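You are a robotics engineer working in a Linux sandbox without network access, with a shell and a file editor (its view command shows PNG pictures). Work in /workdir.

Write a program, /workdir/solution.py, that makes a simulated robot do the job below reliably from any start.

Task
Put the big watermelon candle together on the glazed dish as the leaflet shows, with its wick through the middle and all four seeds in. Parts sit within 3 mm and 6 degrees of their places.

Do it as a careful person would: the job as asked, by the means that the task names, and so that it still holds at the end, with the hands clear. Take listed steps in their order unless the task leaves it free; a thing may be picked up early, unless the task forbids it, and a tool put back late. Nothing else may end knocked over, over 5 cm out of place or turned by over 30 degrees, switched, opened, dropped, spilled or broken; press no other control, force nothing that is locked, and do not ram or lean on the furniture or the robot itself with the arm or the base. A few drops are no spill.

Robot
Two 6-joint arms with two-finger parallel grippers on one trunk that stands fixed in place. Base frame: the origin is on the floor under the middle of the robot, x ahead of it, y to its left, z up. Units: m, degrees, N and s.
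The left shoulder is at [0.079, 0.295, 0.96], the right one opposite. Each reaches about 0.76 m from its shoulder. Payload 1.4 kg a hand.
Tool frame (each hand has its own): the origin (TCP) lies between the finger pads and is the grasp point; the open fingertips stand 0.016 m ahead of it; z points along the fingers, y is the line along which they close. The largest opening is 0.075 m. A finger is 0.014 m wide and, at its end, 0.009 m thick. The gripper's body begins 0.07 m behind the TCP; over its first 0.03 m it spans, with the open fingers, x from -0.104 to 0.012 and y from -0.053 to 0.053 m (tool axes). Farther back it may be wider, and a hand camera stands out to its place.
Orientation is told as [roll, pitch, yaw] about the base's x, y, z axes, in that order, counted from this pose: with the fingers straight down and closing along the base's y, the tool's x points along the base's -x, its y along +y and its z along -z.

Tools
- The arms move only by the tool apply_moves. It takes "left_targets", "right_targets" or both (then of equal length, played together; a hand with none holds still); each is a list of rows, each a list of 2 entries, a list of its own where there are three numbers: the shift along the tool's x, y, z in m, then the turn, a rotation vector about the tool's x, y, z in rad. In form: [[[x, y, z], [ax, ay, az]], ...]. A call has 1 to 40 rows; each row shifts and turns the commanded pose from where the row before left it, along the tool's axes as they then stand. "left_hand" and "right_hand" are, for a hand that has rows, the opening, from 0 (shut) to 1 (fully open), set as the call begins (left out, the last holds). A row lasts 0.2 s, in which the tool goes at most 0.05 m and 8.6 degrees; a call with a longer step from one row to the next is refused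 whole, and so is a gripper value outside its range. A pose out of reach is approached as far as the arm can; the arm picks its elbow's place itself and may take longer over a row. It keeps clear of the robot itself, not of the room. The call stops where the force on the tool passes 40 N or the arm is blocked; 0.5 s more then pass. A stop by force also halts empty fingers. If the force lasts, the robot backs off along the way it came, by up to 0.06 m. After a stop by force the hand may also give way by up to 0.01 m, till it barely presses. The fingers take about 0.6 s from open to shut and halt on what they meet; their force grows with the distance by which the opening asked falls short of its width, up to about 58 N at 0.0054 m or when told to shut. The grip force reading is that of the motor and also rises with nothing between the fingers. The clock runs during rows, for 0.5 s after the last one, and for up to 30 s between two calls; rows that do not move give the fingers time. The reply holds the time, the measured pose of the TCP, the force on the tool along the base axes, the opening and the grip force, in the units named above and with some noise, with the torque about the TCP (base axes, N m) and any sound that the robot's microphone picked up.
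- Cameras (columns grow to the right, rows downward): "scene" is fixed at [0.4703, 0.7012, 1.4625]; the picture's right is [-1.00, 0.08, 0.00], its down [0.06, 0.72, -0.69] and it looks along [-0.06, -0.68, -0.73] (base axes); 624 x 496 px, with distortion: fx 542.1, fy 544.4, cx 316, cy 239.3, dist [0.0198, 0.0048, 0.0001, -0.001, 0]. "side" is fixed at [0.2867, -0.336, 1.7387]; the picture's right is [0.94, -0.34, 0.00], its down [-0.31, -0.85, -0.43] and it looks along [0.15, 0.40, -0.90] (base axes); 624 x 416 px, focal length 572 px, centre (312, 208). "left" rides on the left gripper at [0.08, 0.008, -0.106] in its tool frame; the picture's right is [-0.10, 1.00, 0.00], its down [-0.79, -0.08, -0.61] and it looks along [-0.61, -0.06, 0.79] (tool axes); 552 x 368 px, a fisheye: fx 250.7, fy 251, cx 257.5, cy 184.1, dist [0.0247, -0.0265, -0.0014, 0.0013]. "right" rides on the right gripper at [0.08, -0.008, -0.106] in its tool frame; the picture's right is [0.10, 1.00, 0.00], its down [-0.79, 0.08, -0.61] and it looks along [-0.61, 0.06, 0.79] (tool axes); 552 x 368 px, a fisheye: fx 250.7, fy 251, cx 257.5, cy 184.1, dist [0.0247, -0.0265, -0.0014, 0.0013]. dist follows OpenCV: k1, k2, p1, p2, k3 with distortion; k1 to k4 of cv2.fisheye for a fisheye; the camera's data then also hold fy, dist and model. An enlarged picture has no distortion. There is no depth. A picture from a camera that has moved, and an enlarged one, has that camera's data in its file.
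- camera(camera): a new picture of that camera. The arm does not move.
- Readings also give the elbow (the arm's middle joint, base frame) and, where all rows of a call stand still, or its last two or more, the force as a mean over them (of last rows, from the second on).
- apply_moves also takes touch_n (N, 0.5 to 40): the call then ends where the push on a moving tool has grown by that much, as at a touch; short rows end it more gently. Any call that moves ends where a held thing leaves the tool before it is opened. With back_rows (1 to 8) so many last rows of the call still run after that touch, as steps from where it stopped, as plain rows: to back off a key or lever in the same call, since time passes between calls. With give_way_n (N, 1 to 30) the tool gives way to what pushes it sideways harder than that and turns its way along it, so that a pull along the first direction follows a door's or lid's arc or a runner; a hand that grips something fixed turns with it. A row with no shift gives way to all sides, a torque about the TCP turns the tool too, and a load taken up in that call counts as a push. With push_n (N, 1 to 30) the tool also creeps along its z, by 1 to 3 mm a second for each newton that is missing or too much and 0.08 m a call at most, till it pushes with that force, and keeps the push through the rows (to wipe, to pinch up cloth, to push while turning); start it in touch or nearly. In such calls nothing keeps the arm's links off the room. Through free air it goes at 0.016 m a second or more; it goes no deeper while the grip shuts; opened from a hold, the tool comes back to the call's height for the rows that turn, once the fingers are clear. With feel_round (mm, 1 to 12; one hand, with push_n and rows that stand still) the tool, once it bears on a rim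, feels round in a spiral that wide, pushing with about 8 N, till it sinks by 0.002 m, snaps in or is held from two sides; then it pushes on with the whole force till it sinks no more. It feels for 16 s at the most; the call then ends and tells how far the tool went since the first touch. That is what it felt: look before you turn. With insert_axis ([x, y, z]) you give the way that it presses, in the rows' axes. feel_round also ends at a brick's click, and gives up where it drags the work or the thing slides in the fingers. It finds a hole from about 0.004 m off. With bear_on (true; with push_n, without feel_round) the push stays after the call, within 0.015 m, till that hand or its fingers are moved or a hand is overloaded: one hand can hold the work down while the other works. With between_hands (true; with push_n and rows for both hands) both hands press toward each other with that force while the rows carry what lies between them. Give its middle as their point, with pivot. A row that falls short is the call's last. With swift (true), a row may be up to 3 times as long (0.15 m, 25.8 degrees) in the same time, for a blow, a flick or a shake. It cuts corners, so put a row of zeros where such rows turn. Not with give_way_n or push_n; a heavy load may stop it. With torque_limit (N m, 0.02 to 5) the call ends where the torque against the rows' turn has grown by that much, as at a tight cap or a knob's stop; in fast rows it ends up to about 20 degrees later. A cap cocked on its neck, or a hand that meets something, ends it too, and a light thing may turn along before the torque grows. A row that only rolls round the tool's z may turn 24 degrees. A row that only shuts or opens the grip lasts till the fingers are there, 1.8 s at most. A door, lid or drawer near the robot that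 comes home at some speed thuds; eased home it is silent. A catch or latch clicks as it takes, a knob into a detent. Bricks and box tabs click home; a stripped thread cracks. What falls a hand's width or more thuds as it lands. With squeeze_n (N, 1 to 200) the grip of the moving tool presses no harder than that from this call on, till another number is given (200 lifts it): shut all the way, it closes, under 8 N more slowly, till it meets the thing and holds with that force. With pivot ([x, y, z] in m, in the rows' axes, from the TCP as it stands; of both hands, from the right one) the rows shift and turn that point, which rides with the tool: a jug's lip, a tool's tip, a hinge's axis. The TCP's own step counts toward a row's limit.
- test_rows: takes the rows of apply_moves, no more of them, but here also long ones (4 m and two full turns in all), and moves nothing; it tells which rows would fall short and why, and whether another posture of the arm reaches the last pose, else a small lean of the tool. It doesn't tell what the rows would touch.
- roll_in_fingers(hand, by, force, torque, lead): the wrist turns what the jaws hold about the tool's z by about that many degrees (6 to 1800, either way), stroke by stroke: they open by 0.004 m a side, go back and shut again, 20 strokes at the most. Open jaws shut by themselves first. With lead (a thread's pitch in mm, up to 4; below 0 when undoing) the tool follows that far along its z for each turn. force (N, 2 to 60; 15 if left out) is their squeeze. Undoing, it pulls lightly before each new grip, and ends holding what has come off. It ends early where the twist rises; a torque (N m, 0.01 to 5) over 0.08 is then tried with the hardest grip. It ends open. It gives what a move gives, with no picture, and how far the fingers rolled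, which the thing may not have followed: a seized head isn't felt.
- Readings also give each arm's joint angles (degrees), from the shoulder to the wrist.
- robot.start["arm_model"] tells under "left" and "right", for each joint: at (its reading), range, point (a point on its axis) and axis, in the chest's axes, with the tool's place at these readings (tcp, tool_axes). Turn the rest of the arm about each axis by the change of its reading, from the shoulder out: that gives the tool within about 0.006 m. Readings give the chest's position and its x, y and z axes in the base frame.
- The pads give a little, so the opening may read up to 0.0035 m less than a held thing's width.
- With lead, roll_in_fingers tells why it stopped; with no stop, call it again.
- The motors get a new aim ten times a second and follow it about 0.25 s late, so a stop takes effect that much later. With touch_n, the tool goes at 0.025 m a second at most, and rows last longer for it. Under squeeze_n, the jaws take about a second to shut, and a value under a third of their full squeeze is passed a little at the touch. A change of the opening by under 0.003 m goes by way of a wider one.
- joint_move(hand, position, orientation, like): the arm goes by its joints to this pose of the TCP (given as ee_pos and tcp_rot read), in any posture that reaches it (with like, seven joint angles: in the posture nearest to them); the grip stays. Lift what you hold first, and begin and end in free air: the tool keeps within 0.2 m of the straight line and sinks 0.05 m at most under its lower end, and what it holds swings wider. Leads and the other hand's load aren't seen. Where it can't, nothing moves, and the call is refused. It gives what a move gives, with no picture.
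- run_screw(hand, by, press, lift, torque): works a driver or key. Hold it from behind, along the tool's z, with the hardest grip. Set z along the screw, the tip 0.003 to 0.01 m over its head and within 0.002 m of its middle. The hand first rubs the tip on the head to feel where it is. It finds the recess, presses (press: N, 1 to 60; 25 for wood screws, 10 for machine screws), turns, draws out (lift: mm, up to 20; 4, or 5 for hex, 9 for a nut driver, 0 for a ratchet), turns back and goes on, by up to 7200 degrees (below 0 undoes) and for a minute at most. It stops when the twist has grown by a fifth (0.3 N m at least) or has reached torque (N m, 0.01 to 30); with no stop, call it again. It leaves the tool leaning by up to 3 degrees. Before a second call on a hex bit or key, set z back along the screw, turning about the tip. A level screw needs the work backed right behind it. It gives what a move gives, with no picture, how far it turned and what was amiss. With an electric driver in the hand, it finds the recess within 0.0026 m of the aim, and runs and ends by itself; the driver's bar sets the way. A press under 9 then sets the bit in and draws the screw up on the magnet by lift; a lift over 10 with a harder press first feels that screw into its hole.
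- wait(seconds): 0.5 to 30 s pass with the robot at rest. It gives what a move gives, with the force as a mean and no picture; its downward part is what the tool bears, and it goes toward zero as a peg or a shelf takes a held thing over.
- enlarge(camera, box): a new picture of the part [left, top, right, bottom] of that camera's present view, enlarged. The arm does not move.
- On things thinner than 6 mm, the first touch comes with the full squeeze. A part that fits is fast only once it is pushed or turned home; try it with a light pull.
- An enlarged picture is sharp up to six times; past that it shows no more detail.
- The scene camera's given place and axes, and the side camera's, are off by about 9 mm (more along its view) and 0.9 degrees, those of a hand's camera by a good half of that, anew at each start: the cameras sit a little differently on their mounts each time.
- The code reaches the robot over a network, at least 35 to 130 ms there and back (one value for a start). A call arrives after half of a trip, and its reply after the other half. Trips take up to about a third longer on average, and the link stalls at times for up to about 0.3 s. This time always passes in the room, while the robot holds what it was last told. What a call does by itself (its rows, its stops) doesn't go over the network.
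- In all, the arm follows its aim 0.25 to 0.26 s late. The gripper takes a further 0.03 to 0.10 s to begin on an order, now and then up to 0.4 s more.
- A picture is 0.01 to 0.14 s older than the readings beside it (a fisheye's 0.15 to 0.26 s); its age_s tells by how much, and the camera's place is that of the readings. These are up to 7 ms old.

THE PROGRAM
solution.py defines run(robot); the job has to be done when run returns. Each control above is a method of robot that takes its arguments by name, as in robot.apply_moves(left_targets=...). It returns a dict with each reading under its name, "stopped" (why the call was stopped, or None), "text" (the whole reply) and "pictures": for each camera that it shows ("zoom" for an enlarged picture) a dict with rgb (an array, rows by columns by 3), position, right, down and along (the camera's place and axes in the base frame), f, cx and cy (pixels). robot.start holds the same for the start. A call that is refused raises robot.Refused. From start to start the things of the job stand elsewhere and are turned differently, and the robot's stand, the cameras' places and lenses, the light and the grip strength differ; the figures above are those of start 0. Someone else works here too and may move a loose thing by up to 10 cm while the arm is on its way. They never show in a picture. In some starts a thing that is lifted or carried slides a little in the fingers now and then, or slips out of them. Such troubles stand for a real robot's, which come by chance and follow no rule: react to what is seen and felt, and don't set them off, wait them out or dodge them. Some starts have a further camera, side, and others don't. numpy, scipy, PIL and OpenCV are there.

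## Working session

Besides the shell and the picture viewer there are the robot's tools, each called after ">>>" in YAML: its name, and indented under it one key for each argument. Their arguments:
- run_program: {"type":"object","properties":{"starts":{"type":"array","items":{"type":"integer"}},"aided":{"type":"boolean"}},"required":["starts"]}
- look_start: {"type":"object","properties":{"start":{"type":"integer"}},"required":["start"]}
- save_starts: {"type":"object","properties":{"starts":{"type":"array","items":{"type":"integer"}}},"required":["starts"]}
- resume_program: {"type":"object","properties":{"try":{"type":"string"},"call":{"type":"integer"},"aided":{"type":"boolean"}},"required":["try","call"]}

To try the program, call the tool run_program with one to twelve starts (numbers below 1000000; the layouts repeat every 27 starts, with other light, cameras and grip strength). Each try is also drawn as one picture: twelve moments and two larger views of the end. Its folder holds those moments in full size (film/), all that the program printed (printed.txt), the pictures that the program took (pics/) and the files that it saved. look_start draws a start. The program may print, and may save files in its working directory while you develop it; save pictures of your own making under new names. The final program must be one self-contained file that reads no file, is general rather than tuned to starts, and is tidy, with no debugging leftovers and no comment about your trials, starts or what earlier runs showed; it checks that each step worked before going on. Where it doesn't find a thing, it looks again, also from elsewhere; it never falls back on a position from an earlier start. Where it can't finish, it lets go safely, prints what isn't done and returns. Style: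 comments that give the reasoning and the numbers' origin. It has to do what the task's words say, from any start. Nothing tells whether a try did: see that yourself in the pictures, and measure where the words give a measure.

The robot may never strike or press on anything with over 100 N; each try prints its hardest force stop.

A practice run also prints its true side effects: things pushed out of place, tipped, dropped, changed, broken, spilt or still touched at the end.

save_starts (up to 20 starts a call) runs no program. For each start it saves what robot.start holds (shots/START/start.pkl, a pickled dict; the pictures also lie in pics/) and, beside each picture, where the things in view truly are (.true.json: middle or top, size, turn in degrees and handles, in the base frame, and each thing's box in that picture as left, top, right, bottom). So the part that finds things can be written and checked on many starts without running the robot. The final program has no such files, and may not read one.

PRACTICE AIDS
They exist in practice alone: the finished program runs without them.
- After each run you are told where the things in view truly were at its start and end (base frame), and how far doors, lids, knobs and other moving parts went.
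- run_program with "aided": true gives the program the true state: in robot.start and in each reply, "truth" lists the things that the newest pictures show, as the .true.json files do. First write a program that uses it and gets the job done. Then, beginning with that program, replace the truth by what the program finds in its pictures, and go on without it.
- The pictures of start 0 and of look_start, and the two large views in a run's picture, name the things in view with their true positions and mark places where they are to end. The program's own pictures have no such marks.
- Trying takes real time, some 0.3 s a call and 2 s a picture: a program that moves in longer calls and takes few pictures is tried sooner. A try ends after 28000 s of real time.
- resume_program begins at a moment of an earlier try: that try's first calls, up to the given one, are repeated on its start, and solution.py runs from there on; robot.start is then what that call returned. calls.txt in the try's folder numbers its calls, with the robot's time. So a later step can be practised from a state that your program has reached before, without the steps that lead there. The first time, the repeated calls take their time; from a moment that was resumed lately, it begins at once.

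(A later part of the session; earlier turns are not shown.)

>>> run_program:
  starts: [600,601,602,603,604,605,606,607,608,609,610,611]

```text
start 600: the program ran to its end; ended at 946 s after 371 calls; force stops 0; side effects: none; picture: runs/043_start600/film.png
truly, at the start (base frame, m): wax rind shell middle [0.546, 0.11, 0.761], turned 94.0 degrees; wax pith shell middle [0.321, 0.257, 0.763], turned -14.0 degrees; short wick middle [0.498, 0.256, 0.773], turned -112.0 degrees; wax melon heart middle [0.286, -0.227, 0.766], turned -70.0 degrees; wax seed middle [0.44, -0.182, 0.747], turned 172.0 degrees; wax seed middle [0.551, -0.216, 0.747], turned -92.0 degrees; wax seed middle [0.484, -0.313, 0.747], turned 172.0 degrees; wax seed middle [0.48, -0.427, 0.738], turned 7.0 degrees; glazed candle dish middle [0.385, -0.02, 0.749], turned -90.0 degrees; melon board middle [0.435, -0.02, 0.737], turned -90.0 degrees; melon leaflet middle [0.723, 0.008, 0.863], turned -87.0 degrees
truly, at the end (base frame, m): wax rind shell middle [0.386, -0.02, 0.771], turned 95.0 degrees; wax pith shell middle [0.385, -0.019, 0.78], turned -16.0 degrees; short wick middle [0.385, -0.019, 0.796], turned -84.0 degrees; wax melon heart middle [0.385, -0.02, 0.789], turned 80.0 degrees; wax seed middle [0.374, -0.005, 0.817], turned 125.0 degrees; wax seed middle [0.395, -0.034, 0.817], turned -55.0 degrees; wax seed middle [0.37, -0.03, 0.817], turned -145.0 degrees; wax seed middle [0.399, -0.009, 0.817], turned 37.0 degrees; glazed candle dish middle [0.385, -0.02, 0.749], turned -90.0 degrees
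the seed is no longer where it was
The candle is put together.

start 601: the program ran to its end; ended at 974 s after 403 calls; force stops 0; side effects: none; picture: runs/043_start601/film.png
truly, at the start (base frame, m): wax rind shell middle [0.568, 0.218, 0.761], turned 83.0 degrees; wax pith shell middle [0.428, 0.216, 0.763], turned -113.0 degrees; short wick middle [0.473, 0.137, 0.773], turned -72.0 degrees; wax melon heart middle [0.626, -0.196, 0.766], turned 9.0 degrees; wax seed middle [0.624, 0.104, 0.747], turned 109.0 degrees; wax seed middle [0.56, -0.128, 0.747], turned -103.0 degrees; wax seed middle [0.486, -0.213, 0.747], turned 116.0 degrees; wax seed middle [0.428, -0.38, 0.738], turned 86.0 degrees; glazed candle dish middle [0.435, 0.03, 0.749], turned -90.0 degrees; melon board middle [0.485, 0.03, 0.737], turned -90.0 degrees
truly, at the end (base frame, m): wax rind shell middle [0.436, 0.029, 0.771], turned 84.0 degrees; wax pith shell middle [0.436, 0.029, 0.78], turned -111.0 degrees; short wick middle [0.436, 0.029, 0.796], turned -23.0 degrees; wax melon heart middle [0.435, 0.029, 0.789], turned 11.0 degrees; wax seed middle [0.446, 0.044, 0.817], turned 56.0 degrees; wax seed middle [0.425, 0.015, 0.817], turned -125.0 degrees; wax seed middle [0.451, 0.019, 0.817], turned -37.0 degrees; wax seed middle [0.42, 0.04, 0.817], turned 145.0 degrees
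the seed is not where it was seen
The candle is put together.

start 602: the program ran to its end; ended at 814 s after 337 calls; force stops 0; side effects: none; picture: runs/043_start602/film.png
truly, at the start (base frame, m): wax rind shell middle [0.514, 0.348, 0.761], turned 114.0 degrees; wax pith shell middle [0.337, 0.342, 0.763], turned -88.0 degrees; short wick middle [0.631, 0.257, 0.773], turned 134.0 degrees; wax melon heart middle [0.465, -0.267, 0.766], turned 59.0 degrees; wax seed middle [0.469, 0.238, 0.747], turned -90.0 degrees; wax seed middle [0.479, -0.043, 0.747], turned -154.0 degrees; wax seed middle [0.459, -0.157, 0.747], turned -15.0 degrees; wax seed middle [0.404, -0.206, 0.747], turned 67.0 degrees; glazed candle dish middle [0.435, 0.08, 0.749], turned -90.0 degrees; melon board middle [0.485, 0.08, 0.737], turned -90.0 degrees
truly, at the end (base frame, m): wax rind shell middle [0.435, 0.079, 0.771], turned 114.0 degrees; wax pith shell middle [0.436, 0.08, 0.78], turned -87.0 degrees; short wick middle [0.436, 0.08, 0.796], turned -117.0 degrees; wax melon heart middle [0.436, 0.08, 0.789], turned 0.0 degrees; wax seed middle [0.423, 0.093, 0.817], turned 134.0 degrees; wax seed middle [0.423, 0.067, 0.817], turned -136.0 degrees; wax seed middle [0.449, 0.067, 0.817], turned -46.0 degrees; wax seed middle [0.449, 0.093, 0.817], turned 44.0 degrees; glazed candle dish middle [0.435, 0.08, 0.749], turned -90.0 degrees
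The candle is put together.

start 603: the program ran to its end; ended at 1060 s after 440 calls; force stops 0; side effects: none; picture: runs/043_start603/film.png
truly, at the start (base frame, m): wax rind shell middle [0.535, 0.238, 0.761], turned -179.0 degrees; wax pith shell middle [0.396, 0.242, 0.763], turned 8.0 degrees; short wick middle [0.677, 0.081, 0.757], turned 174.0 degrees; wax melon heart middle [0.371, -0.153, 0.766], turned -64.0 degrees; wax seed middle [0.581, 0.066, 0.747], turned 89.0 degrees; wax seed middle [0.487, -0.175, 0.747], turned -153.0 degrees; wax seed middle [0.477, -0.241, 0.747], turned 71.0 degrees; wax seed middle [0.322, -0.327, 0.738], turned -108.0 degrees; glazed candle dish middle [0.435, 0.03, 0.749], turned -90.0 degrees; melon board middle [0.485, 0.03, 0.737], turned -90.0 degrees
truly, at the end (base frame, m): wax rind shell middle [0.436, 0.03, 0.771], turned -179.0 degrees; wax pith shell middle [0.435, 0.03, 0.78], turned 9.0 degrees; short wick middle [0.435, 0.03, 0.796], turned 173.0 degrees; wax melon heart middle [0.436, 0.03, 0.789], turned 89.0 degrees; wax seed middle [0.449, 0.043, 0.817], turned 43.0 degrees; wax seed middle [0.422, 0.018, 0.817], turned -139.0 degrees; wax seed middle [0.423, 0.044, 0.817], turned 133.0 degrees; wax seed middle [0.449, 0.017, 0.817], turned -50.0 degrees
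the pith is not where it was seen
the hold does not suit the wick as it is now seen
The candle is put together.

start 604: the program ran to its end; ended at 489 s after 201 calls; force stops 0; side effects: none; picture: runs/043_start604/film.png
truly, at the start (base frame, m): wax rind shell middle [0.396, 0.255, 0.761], turned -35.0 degrees; wax pith shell middle [0.479, 0.122, 0.763], turned -147.0 degrees; short wick middle [0.51, 0.26, 0.773], turned 158.0 degrees; wax melon heart middle [0.544, -0.416, 0.757], turned 11.0 degrees; wax seed middle [0.595, -0.031, 0.747], turned -37.0 degrees; wax seed middle [0.686, -0.225, 0.747], turned 50.0 degrees; wax seed middle [0.62, -0.298, 0.747], turned -56.0 degrees; wax seed middle [0.431, -0.338, 0.747], turned 81.0 degrees
truly, at the end (base frame, m): wax rind shell middle [0.483, -0.019, 0.771], turned 140.0 degrees; wax pith shell middle [0.479, 0.122, 0.763], turned -147.0 degrees; short wick middle [0.51, 0.26, 0.773], turned 158.0 degrees; wax melon heart middle [0.544, -0.416, 0.757], turned 11.0 degrees; wax seed middle [0.595, -0.031, 0.747], turned -37.0 degrees; wax seed middle [0.686, -0.225, 0.747], turned 50.0 degrees; wax seed middle [0.62, -0.298, 0.747], turned -56.0 degrees; wax seed middle [0.431, -0.338, 0.747], turned 81.0 degrees
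the rind slipped out of the fingers
Giving up, as the rind is not to be found.
Not seen to be in place: rind, pith, wick, heart, seed, seed, seed, seed

start 605: the program ran to its end; ended at 848 s after 351 calls; force stops 0; side effects: none; picture: runs/043_start605/film.png
truly, at the start (base frame, m): wax rind shell middle [0.534, 0.21, 0.761], turned 87.0 degrees; wax pith shell middle [0.481, 0.312, 0.763], turned -87.0 degrees; short wick middle [0.389, 0.214, 0.773], turned 86.0 degrees; wax melon heart middle [0.325, -0.174, 0.766], turned -66.0 degrees; wax seed middle [0.6, -0.084, 0.738], turned -130.0 degrees; wax seed middle [0.49, -0.172, 0.747], turned 122.0 degrees; wax seed middle [0.46, -0.213, 0.747], turned -19.0 degrees; wax seed middle [0.487, -0.333, 0.738], turned -147.0 degrees; glazed candle dish middle [0.385, 0.03, 0.749], turned -90.0 degrees; melon board middle [0.435, 0.03, 0.737], turned -90.0 degrees; melon leaflet middle [0.72, 0.03, 0.863], turned -90.0 degrees
truly, at the end (base frame, m): wax rind shell middle [0.386, 0.029, 0.771], turned 88.0 degrees; wax pith shell middle [0.386, 0.03, 0.78], turned -88.0 degrees; short wick middle [0.385, 0.03, 0.796], turned 78.0 degrees; wax melon heart middle [0.385, 0.03, 0.789], turned 86.0 degrees; wax seed middle [0.398, 0.042, 0.817], turned 42.0 degrees; wax seed middle [0.371, 0.017, 0.817], turned -140.0 degrees; wax seed middle [0.397, 0.016, 0.817], turned -48.0 degrees; wax seed middle [0.373, 0.043, 0.817], turned 131.0 degrees; glazed candle dish middle [0.385, 0.03, 0.749], turned -90.0 degrees
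The candle is put together.

start 606: the program ran to its end; ended at 934 s after 331 calls; force stops 0; side effects: none; picture: runs/043_start606/film.png
truly, at the start (base frame, m): wax rind shell middle [0.625, 0.252, 0.761], turned -12.0 degrees; wax pith shell middle [0.652, -0.015, 0.763], turned -93.0 degrees; short wick middle [0.689, 0.137, 0.773], turned -136.0 degrees; wax melon heart middle [0.411, -0.214, 0.766], turned 36.0 degrees; wax seed middle [0.388, 0.134, 0.747], turned -2.0 degrees; wax seed middle [0.434, -0.138, 0.747], turned -115.0 degrees; wax seed middle [0.572, -0.237, 0.747], turned -83.0 degrees; wax seed middle [0.549, -0.253, 0.747], turned -83.0 degrees; glazed candle dish middle [0.485, 0.03, 0.749], turned -90.0 degrees; melon board middle [0.535, 0.03, 0.737], turned -90.0 degrees
truly, at the end (base frame, m): wax rind shell middle [0.486, 0.03, 0.771], turned -12.0 degrees; wax pith shell middle [0.605, 0.035, 0.77], turned 86.0 degrees; short wick middle [0.689, 0.137, 0.773], turned -137.0 degrees; wax melon heart middle [0.411, -0.214, 0.766], turned 36.0 degrees; wax seed middle [0.388, 0.134, 0.747], turned -2.0 degrees; wax seed middle [0.434, -0.138, 0.747], turned -115.0 degrees; wax seed middle [0.572, -0.237, 0.747], turned -83.0 degrees; wax seed middle [0.549, -0.253, 0.747], turned -83.0 degrees
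the pith is not where it was seen
the pith slipped out of the fingers
there is no way to take the pith
there is no way to take the pith
there is no way to take the pith
there is no way to take the pith
there is no way to take the pith
there is no way to take the pith
there is no way to take the pith
there is no way to take the pith
there is no way to take the pith
there is no way to take the pith
there is no way to take the pith
there is no way to take the pith
there is no way to take the pith
there is no way to take the pith
there is no way to take the pith
there is no way to take the pith
there is no way to take the pith
there is no way to take the pith
there is no way to take the pith
Giving up, as the steps keep failing.
Not seen to be in place: pith, wick, heart, seed, seed, seed, seed, rind

start 607: the program ran to its end; ended at 776 s after 338 calls; force stops 0; side effects: none; picture: runs/043_start607/film.png
truly, at the start (base frame, m): wax rind shell middle [0.513, 0.144, 0.761], turned -4.0 degrees; wax pith shell middle [0.455, 0.275, 0.763], turned -25.0 degrees; short wick middle [0.368, 0.283, 0.773], turned -103.0 degrees; wax melon heart middle [0.432, -0.163, 0.766], turned -73.0 degrees; wax seed middle [0.433, -0.003, 0.747], turned -65.0 degrees; wax seed middle [0.493, -0.064, 0.747], turned 176.0 degrees; wax seed middle [0.31, -0.23, 0.747], turned -28.0 degrees; wax seed middle [0.437, -0.292, 0.747], turned 5.0 degrees; glazed candle dish middle [0.335, 0.03, 0.749], turned -90.0 degrees; melon board middle [0.385, 0.03, 0.737], turned -90.0 degrees; melon leaflet middle [0.683, 0.013, 0.863], turned -90.0 degrees
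truly, at the end (base frame, m): wax rind shell middle [0.337, 0.03, 0.771], turned -35.0 degrees; wax pith shell middle [0.336, 0.031, 0.78], turned -25.0 degrees; short wick middle [0.335, 0.03, 0.796], turned -80.0 degrees; wax melon heart middle [0.335, 0.03, 0.789], turned 7.0 degrees; wax seed middle [0.324, 0.016, 0.817], turned -128.0 degrees; wax seed middle [0.35, 0.019, 0.817], turned -37.0 degrees; wax seed middle [0.321, 0.041, 0.817], turned 142.0 degrees; wax seed middle [0.346, 0.044, 0.817], turned 52.0 degrees; glazed candle dish middle [0.335, 0.03, 0.749], turned -90.0 degrees
the rind slipped out of the fingers
The candle is put together.

start 608: the program ran to its end; ended at 891 s after 367 calls; force stops 0; side effects: none; picture: runs/043_start608/film.png
truly, at the start (base frame, m): wax rind shell middle [0.434, 0.28, 0.761], turned -23.0 degrees; wax pith shell middle [0.302, 0.221, 0.763], turned 1.0 degrees; short wick middle [0.53, 0.305, 0.773], turned -179.0 degrees; wax melon heart middle [0.374, -0.327, 0.755], turned -136.0 degrees; wax seed middle [0.382, 0.186, 0.747], turned 31.0 degrees; wax seed middle [0.429, -0.143, 0.747], turned 13.0 degrees; wax seed middle [0.523, -0.189, 0.747], turned 164.0 degrees; wax seed middle [0.494, -0.227, 0.747], turned -177.0 degrees; glazed candle dish middle [0.385, 0.08, 0.749], turned -90.0 degrees; melon board middle [0.435, 0.08, 0.737], turned -90.0 degrees; melon leaflet middle [0.71, 0.122, 0.863], turned -89.0 degrees
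truly, at the end (base frame, m): wax rind shell middle [0.385, 0.08, 0.771], turned -24.0 degrees; wax pith shell middle [0.385, 0.08, 0.78], turned 0.0 degrees; short wick middle [0.384, 0.081, 0.796], turned -62.0 degrees; wax melon heart middle [0.385, 0.081, 0.789], turned 1.0 degrees; wax seed middle [0.398, 0.068, 0.817], turned -44.0 degrees; wax seed middle [0.397, 0.094, 0.817], turned 47.0 degrees; wax seed middle [0.372, 0.068, 0.817], turned -135.0 degrees; wax seed middle [0.371, 0.094, 0.817], turned 136.0 degrees; glazed candle dish middle [0.385, 0.08, 0.749], turned -90.0 degrees; melon board middle [0.435, 0.08, 0.737], turned -90.0 degrees
The candle is put together.

start 609: the program ran to its end; ended at 762 s after 328 calls; force stops 0; side effects: none; picture: runs/043_start609/film.png
truly, at the start (base frame, m): wax rind shell middle [0.563, 0.073, 0.761], turned 178.0 degrees; wax pith shell middle [0.327, 0.265, 0.763], turned 81.0 degrees; short wick middle [0.438, 0.262, 0.773], turned -10.0 degrees; wax melon heart middle [0.529, -0.243, 0.766], turned 40.0 degrees; wax seed middle [0.339, 0.147, 0.747], turned 59.0 degrees; wax seed middle [0.385, -0.165, 0.747], turned 0.0 degrees; wax seed middle [0.385, -0.21, 0.747], turned 0.0 degrees; wax seed middle [0.449, -0.232, 0.747], turned -18.0 degrees; glazed candle dish middle [0.385, 0.03, 0.749], turned -90.0 degrees; melon board middle [0.435, 0.03, 0.737], turned -90.0 degrees
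truly, at the end (base frame, m): wax rind shell middle [0.386, 0.03, 0.771], turned 179.0 degrees; wax pith shell middle [0.385, 0.029, 0.78], turned 83.0 degrees; short wick middle [0.386, 0.028, 0.796], turned -19.0 degrees; wax melon heart middle [0.386, 0.029, 0.789], turned 84.0 degrees; wax seed middle [0.371, 0.017, 0.817], turned -142.0 degrees; wax seed middle [0.374, 0.043, 0.817], turned 129.0 degrees; wax seed middle [0.397, 0.015, 0.817], turned -50.0 degrees; wax seed middle [0.399, 0.041, 0.817], turned 38.0 degrees; glazed candle dish middle [0.385, 0.03, 0.749], turned -90.0 degrees
The candle is put together.

start 610: the program ran to its end; ended at 745 s after 329 calls; force stops 0; side effects: none; picture: runs/043_start610/film.png
truly, at the start (base frame, m): wax rind shell middle [0.553, 0.182, 0.761], turned 161.0 degrees; wax pith shell middle [0.392, 0.32, 0.763], turned 77.0 degrees; short wick middle [0.31, 0.205, 0.773], turned -108.0 degrees; wax melon heart middle [0.465, -0.266, 0.766], turned 27.0 degrees; wax seed middle [0.489, -0.021, 0.747], turned 67.0 degrees; wax seed middle [0.417, -0.119, 0.747], turned 137.0 degrees; wax seed middle [0.284, -0.184, 0.747], turned -111.0 degrees; wax seed middle [0.396, -0.236, 0.747], turned 12.0 degrees; glazed candle dish middle [0.385, 0.08, 0.749], turned -90.0 degrees; melon board middle [0.435, 0.08, 0.737], turned -90.0 degrees; melon leaflet middle [0.724, 0.105, 0.863], turned -90.0 degrees
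truly, at the end (base frame, m): wax rind shell middle [0.386, 0.08, 0.771], turned 160.0 degrees; wax pith shell middle [0.386, 0.081, 0.78], turned 76.0 degrees; short wick middle [0.385, 0.08, 0.796], turned -112.0 degrees; wax melon heart middle [0.385, 0.08, 0.789], turned 89.0 degrees; wax seed middle [0.397, 0.092, 0.817], turned 46.0 degrees; wax seed middle [0.371, 0.067, 0.817], turned -138.0 degrees; wax seed middle [0.372, 0.093, 0.817], turned 133.0 degrees; wax seed middle [0.397, 0.067, 0.817], turned -45.0 degrees; glazed candle dish middle [0.385, 0.08, 0.749], turned -90.0 degrees; melon board middle [0.435, 0.08, 0.737], turned -90.0 degrees
The candle is put together.

start 611: the program ran to its end; ended at 868 s after 349 calls; force stops 0; side effects: none; picture: runs/043_start611/film.png
truly, at the start (base frame, m): wax rind shell middle [0.517, 0.178, 0.761], turned -171.0 degrees; wax pith shell middle [0.502, 0.3, 0.763], turned -34.0 degrees; short wick middle [0.593, -0.024, 0.773], turned 119.0 degrees; wax melon heart middle [0.37, -0.133, 0.766], turned 16.0 degrees; wax seed middle [0.618, 0.092, 0.747], turned 117.0 degrees; wax seed middle [0.512, -0.187, 0.747], turned -115.0 degrees; wax seed middle [0.405, -0.239, 0.747], turned -97.0 degrees; wax seed middle [0.429, -0.287, 0.747], turned 27.0 degrees; glazed candle dish middle [0.435, 0.03, 0.749], turned -90.0 degrees; melon board middle [0.485, 0.03, 0.737], turned -90.0 degrees
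truly, at the end (base frame, m): wax rind shell middle [0.435, 0.031, 0.771], turned -175.0 degrees; wax pith shell middle [0.435, 0.031, 0.78], turned -34.0 degrees; short wick middle [0.435, 0.03, 0.796], turned 127.0 degrees; wax melon heart middle [0.435, 0.031, 0.789], turned -179.0 degrees; wax seed middle [0.422, 0.044, 0.817], turned 135.0 degrees; wax seed middle [0.448, 0.018, 0.817], turned -43.0 degrees; wax seed middle [0.422, 0.017, 0.817], turned -133.0 degrees; wax seed middle [0.447, 0.044, 0.817], turned 44.0 degrees
The candle is put together.
```

View /workdir/runs/043_start604/film.png

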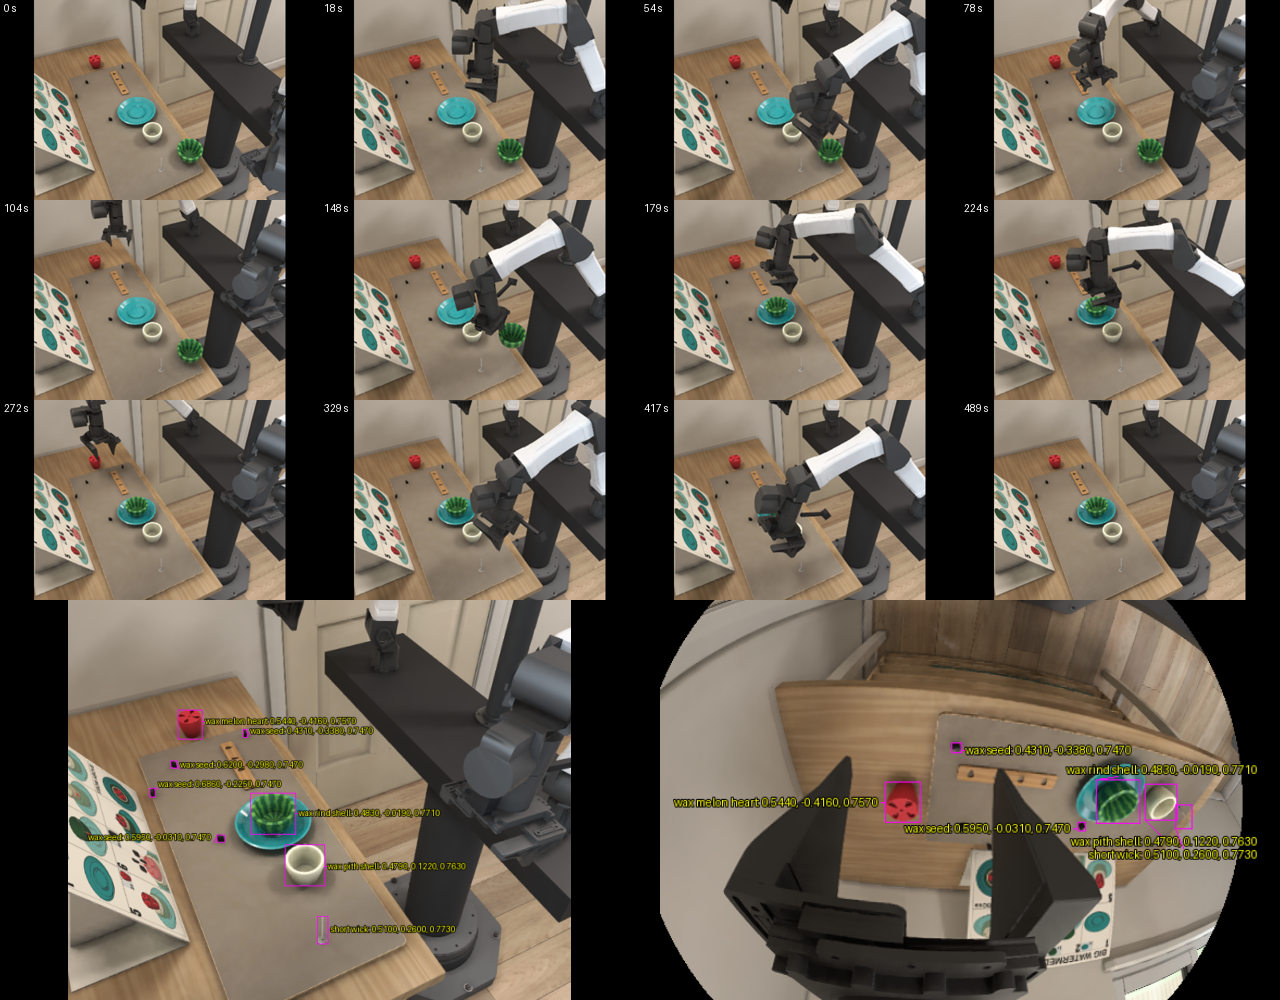

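View /workdir/runs/043_start606/film.png

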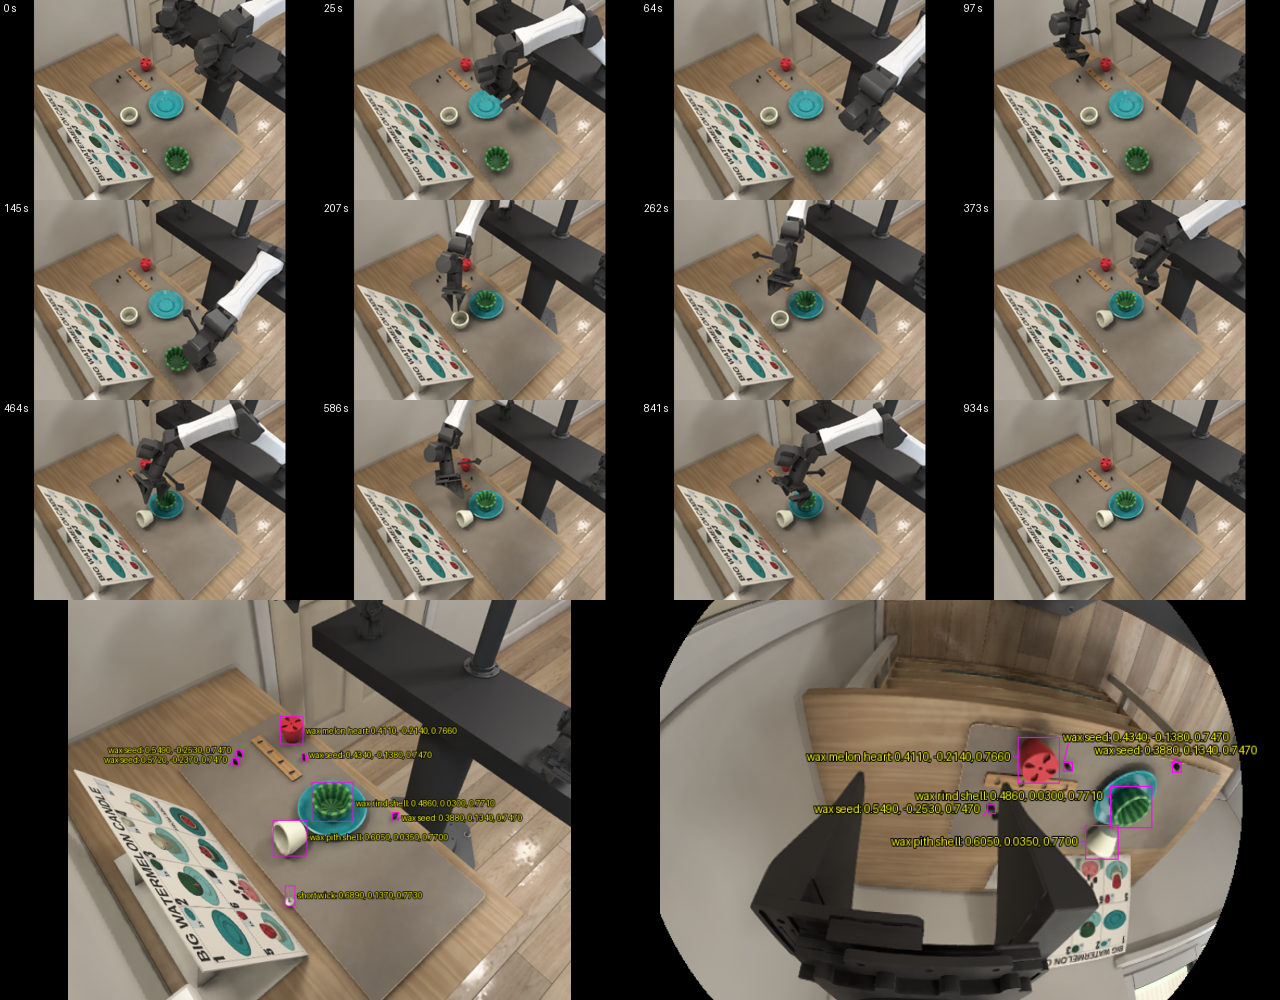

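```bash
cd /workdir/runs; sed -n 58,90p 043_start604/calls.txt | tr '\n' ';'; echo; ls 043_start604/pics | sort -n | grep png | tr '\n' ' '; echo; echo; sed -n 85,150p 043_start606/calls.txt | tr '\n' ';'; ls 043_start606/pics | sort -n | grep png | tr '\n' ' '
```

```text
58 134.3 s enlarge;59 138.4 s apply_moves;60 138.4 s enlarge;61 140.5 s apply_moves;62 143.8 s apply_moves;63 143.9 s enlarge;64 148.0 s apply_moves;65 156.6 s apply_moves;66 158.3 s apply_moves;67 159.0 s joint_move;68 160.4 s apply_moves;69 163.8 s apply_moves;70 164.6 s joint_move;71 166.6 s apply_moves;72 169.5 s apply_moves;73 174.7 s apply_moves;74 174.8 s camera;75 179.3 s apply_moves;76 179.3 s camera;77 185.1 s apply_moves;78 190.2 s apply_moves;79 190.2 s camera;80 195.4 s apply_moves;81 200.8 s apply_moves;82 202.7 s apply_moves;83 202.8 s camera;84 205.7 s apply_moves;85 209.3 s apply_moves;86 211.2 s apply_moves;87 211.3 s camera;88 211.7 s enlarge;89 215.8 s apply_moves;90 215.9 s camera;
000_left.png 000_right.png 000_scene.png 000_side.png 010_left.png 013_left.png 014_zoom.png 015_left.png 018_left.png 021_left.png 023_left.png 026_left.png 028_left.png 031_left.png 034_left.png 036_left.png 042_right.png 043_zoom.png 044_right.png 046_right.png 049_right.png 051_right.png 054_right.png 056_right.png 059_right.png 062_right.png 064_right.png 072_left.png 073_zoom.png 075_zoom.png 079_zoom.png 093_left.png 096_left.png 100_right.png 105_left.png 109_left.png 110_zoom.png 113_left.png 114_zoom.png 117_left.png 120_left.png 122_left.png 124_left.png 127_left.png 129_left.png 134_right.png 136_right.png 138_right.png 140_right.png 143_right.png 145_right.png 147_right.png 152_left.png 154_left.png 156_left.png 159_left.png 161_left.png 163_left.png 165_left.png 168_left.png 170_left.png 174_right.png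 176_right.png 179_right.png 181_right.png 183_right.png 185_right.png 188_right.png 190_right.png 192_right.png 197_left.png 199_left.png 201_left.png 203_left.png 205_left.png 208_left.png 210_left.png 212_left.png 214_left.png 219_right.png 221_right.png 223_right.png 225_right.png 227_right.png 230_right.png 232_right.png 234_right.png 236_right.png 

85 209.3 s enlarge;86 210.6 s joint_move;87 211.5 s joint_move;88 212.9 s apply_moves;89 214.9 s apply_moves;90 217.1 s apply_moves;91 221.9 s apply_moves;92 222.0 s camera;93 222.4 s enlarge;94 227.1 s apply_moves;95 235.6 s apply_moves;96 238.9 s apply_moves;97 239.0 s camera;98 239.5 s enlarge;99 244.1 s apply_moves;100 246.4 s apply_moves;101 249.0 s apply_moves;102 249.2 s camera;103 251.7 s apply_moves;104 260.2 s apply_moves;105 262.2 s apply_moves;106 262.4 s camera;107 264.5 s apply_moves;108 266.7 s apply_moves;109 273.0 s apply_moves;110 279.4 s apply_moves;111 281.4 s apply_moves;112 281.6 s camera;113 284.1 s apply_moves;114 290.3 s apply_moves;115 295.9 s apply_moves;116 297.9 s apply_moves;117 298.1 s camera;118 301.1 s apply_moves;119 306.6 s apply_moves;120 312.4 s apply_moves;121 314.7 s apply_moves;122 314.8 s camera;123 315.3 s enlarge;124 316.6 s joint_move;125 318.2 s apply_moves;126 320.9 s apply_moves;127 322.9 s apply_moves;128 323.1 s camera;129 323.5 s enlarge;130 328.0 s apply_moves;131 330.5 s apply_moves;132 332.9 s apply_moves;133 333.1 s enlarge;134 335.2 s apply_moves;135 338.4 s apply_moves;136 338.6 s enlarge;137 341.4 s apply_moves;138 344.9 s apply_moves;139 345.8 s joint_move;140 347.0 s apply_moves;141 347.9 s joint_move;142 350.1 s apply_moves;143 354.0 s apply_moves;144 354.1 s camera;145 354.5 s enlarge;146 357.1 s apply_moves;147 357.2 s camera;148 361.7 s apply_moves;149 361.8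 s camera;150 367.9 s apply_moves;000_left.png 000_right.png 000_scene.png 000_side.png 010_left.png 014_left.png 015_zoom.png 016_left.png 019_left.png 022_left.png 024_left.png 027_left.png 030_left.png 032_left.png 036_left.png 038_left.png 044_right.png 045_zoom.png 046_right.png 048_right.png 051_right.png 054_right.png 056_right.png 059_right.png 061_right.png 064_right.png 066_right.png 074_left.png 075_zoom.png 077_zoom.png 081_zoom.png 089_zoom.png 099_zoom.png 108_right.png 109_zoom.png 117_right.png 118_zoom.png 123_right.png 124_zoom.png 129_right.png 134_right.png 141_left.png 147_right.png 153_left.png 154_zoom.png 159_left.png 160_zoom.png 165_zoom.png 168_zoom.png 177_left.png 178_zoom.png 180_left.png 182_left.png 184_left.png 187_left.png 190_left.png 191_zoom.png 197_left.png 198_zoom.png 200_left.png 201_zoom.png 207_left.png 208_zoom.png 210_left.png 211_zoom.png 217_left.png 218_zoom.png 220_left.png 221_zoom.png 227_left.png 228_zoom.png 230_left.png 231_zoom.png 237_left.png 238_zoom.png 241_right.png 242_zoom.png 248_right.png 249_zoom.png 253_right.png 254_zoom.png 260_right.png 261_zoom.png 263_right.png 264_zoom.png 270_right.png 271_zoom.png 273_right.png 274_zoom.png 280_right.png 281_zoom.png 285_right.png 286_zoom.png 291_right.png 292_zoom.png 296_left.png 297_zoom.png 302_left.png 303_zoom.png 305_left.png 306_zoom.png 312_left.png 313_zoom.png 315_left.png 316_zoom.png 322_left.png 323_zoom.png 325_left.png 326_zoom.png 331_left.png 332_zoom.png 334_left.png 335_zoom.png 341_left.png 342_zoom.png 344_left.png 345_zoom.png 350_left.png 351_zoom.png 353_left.png 354_zoom.png 360_left.png 361_zoom.png 364_left.png 365_zoom.png 372_left.png 373_zoom.png 375_left.png 376_zoom.png 
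```

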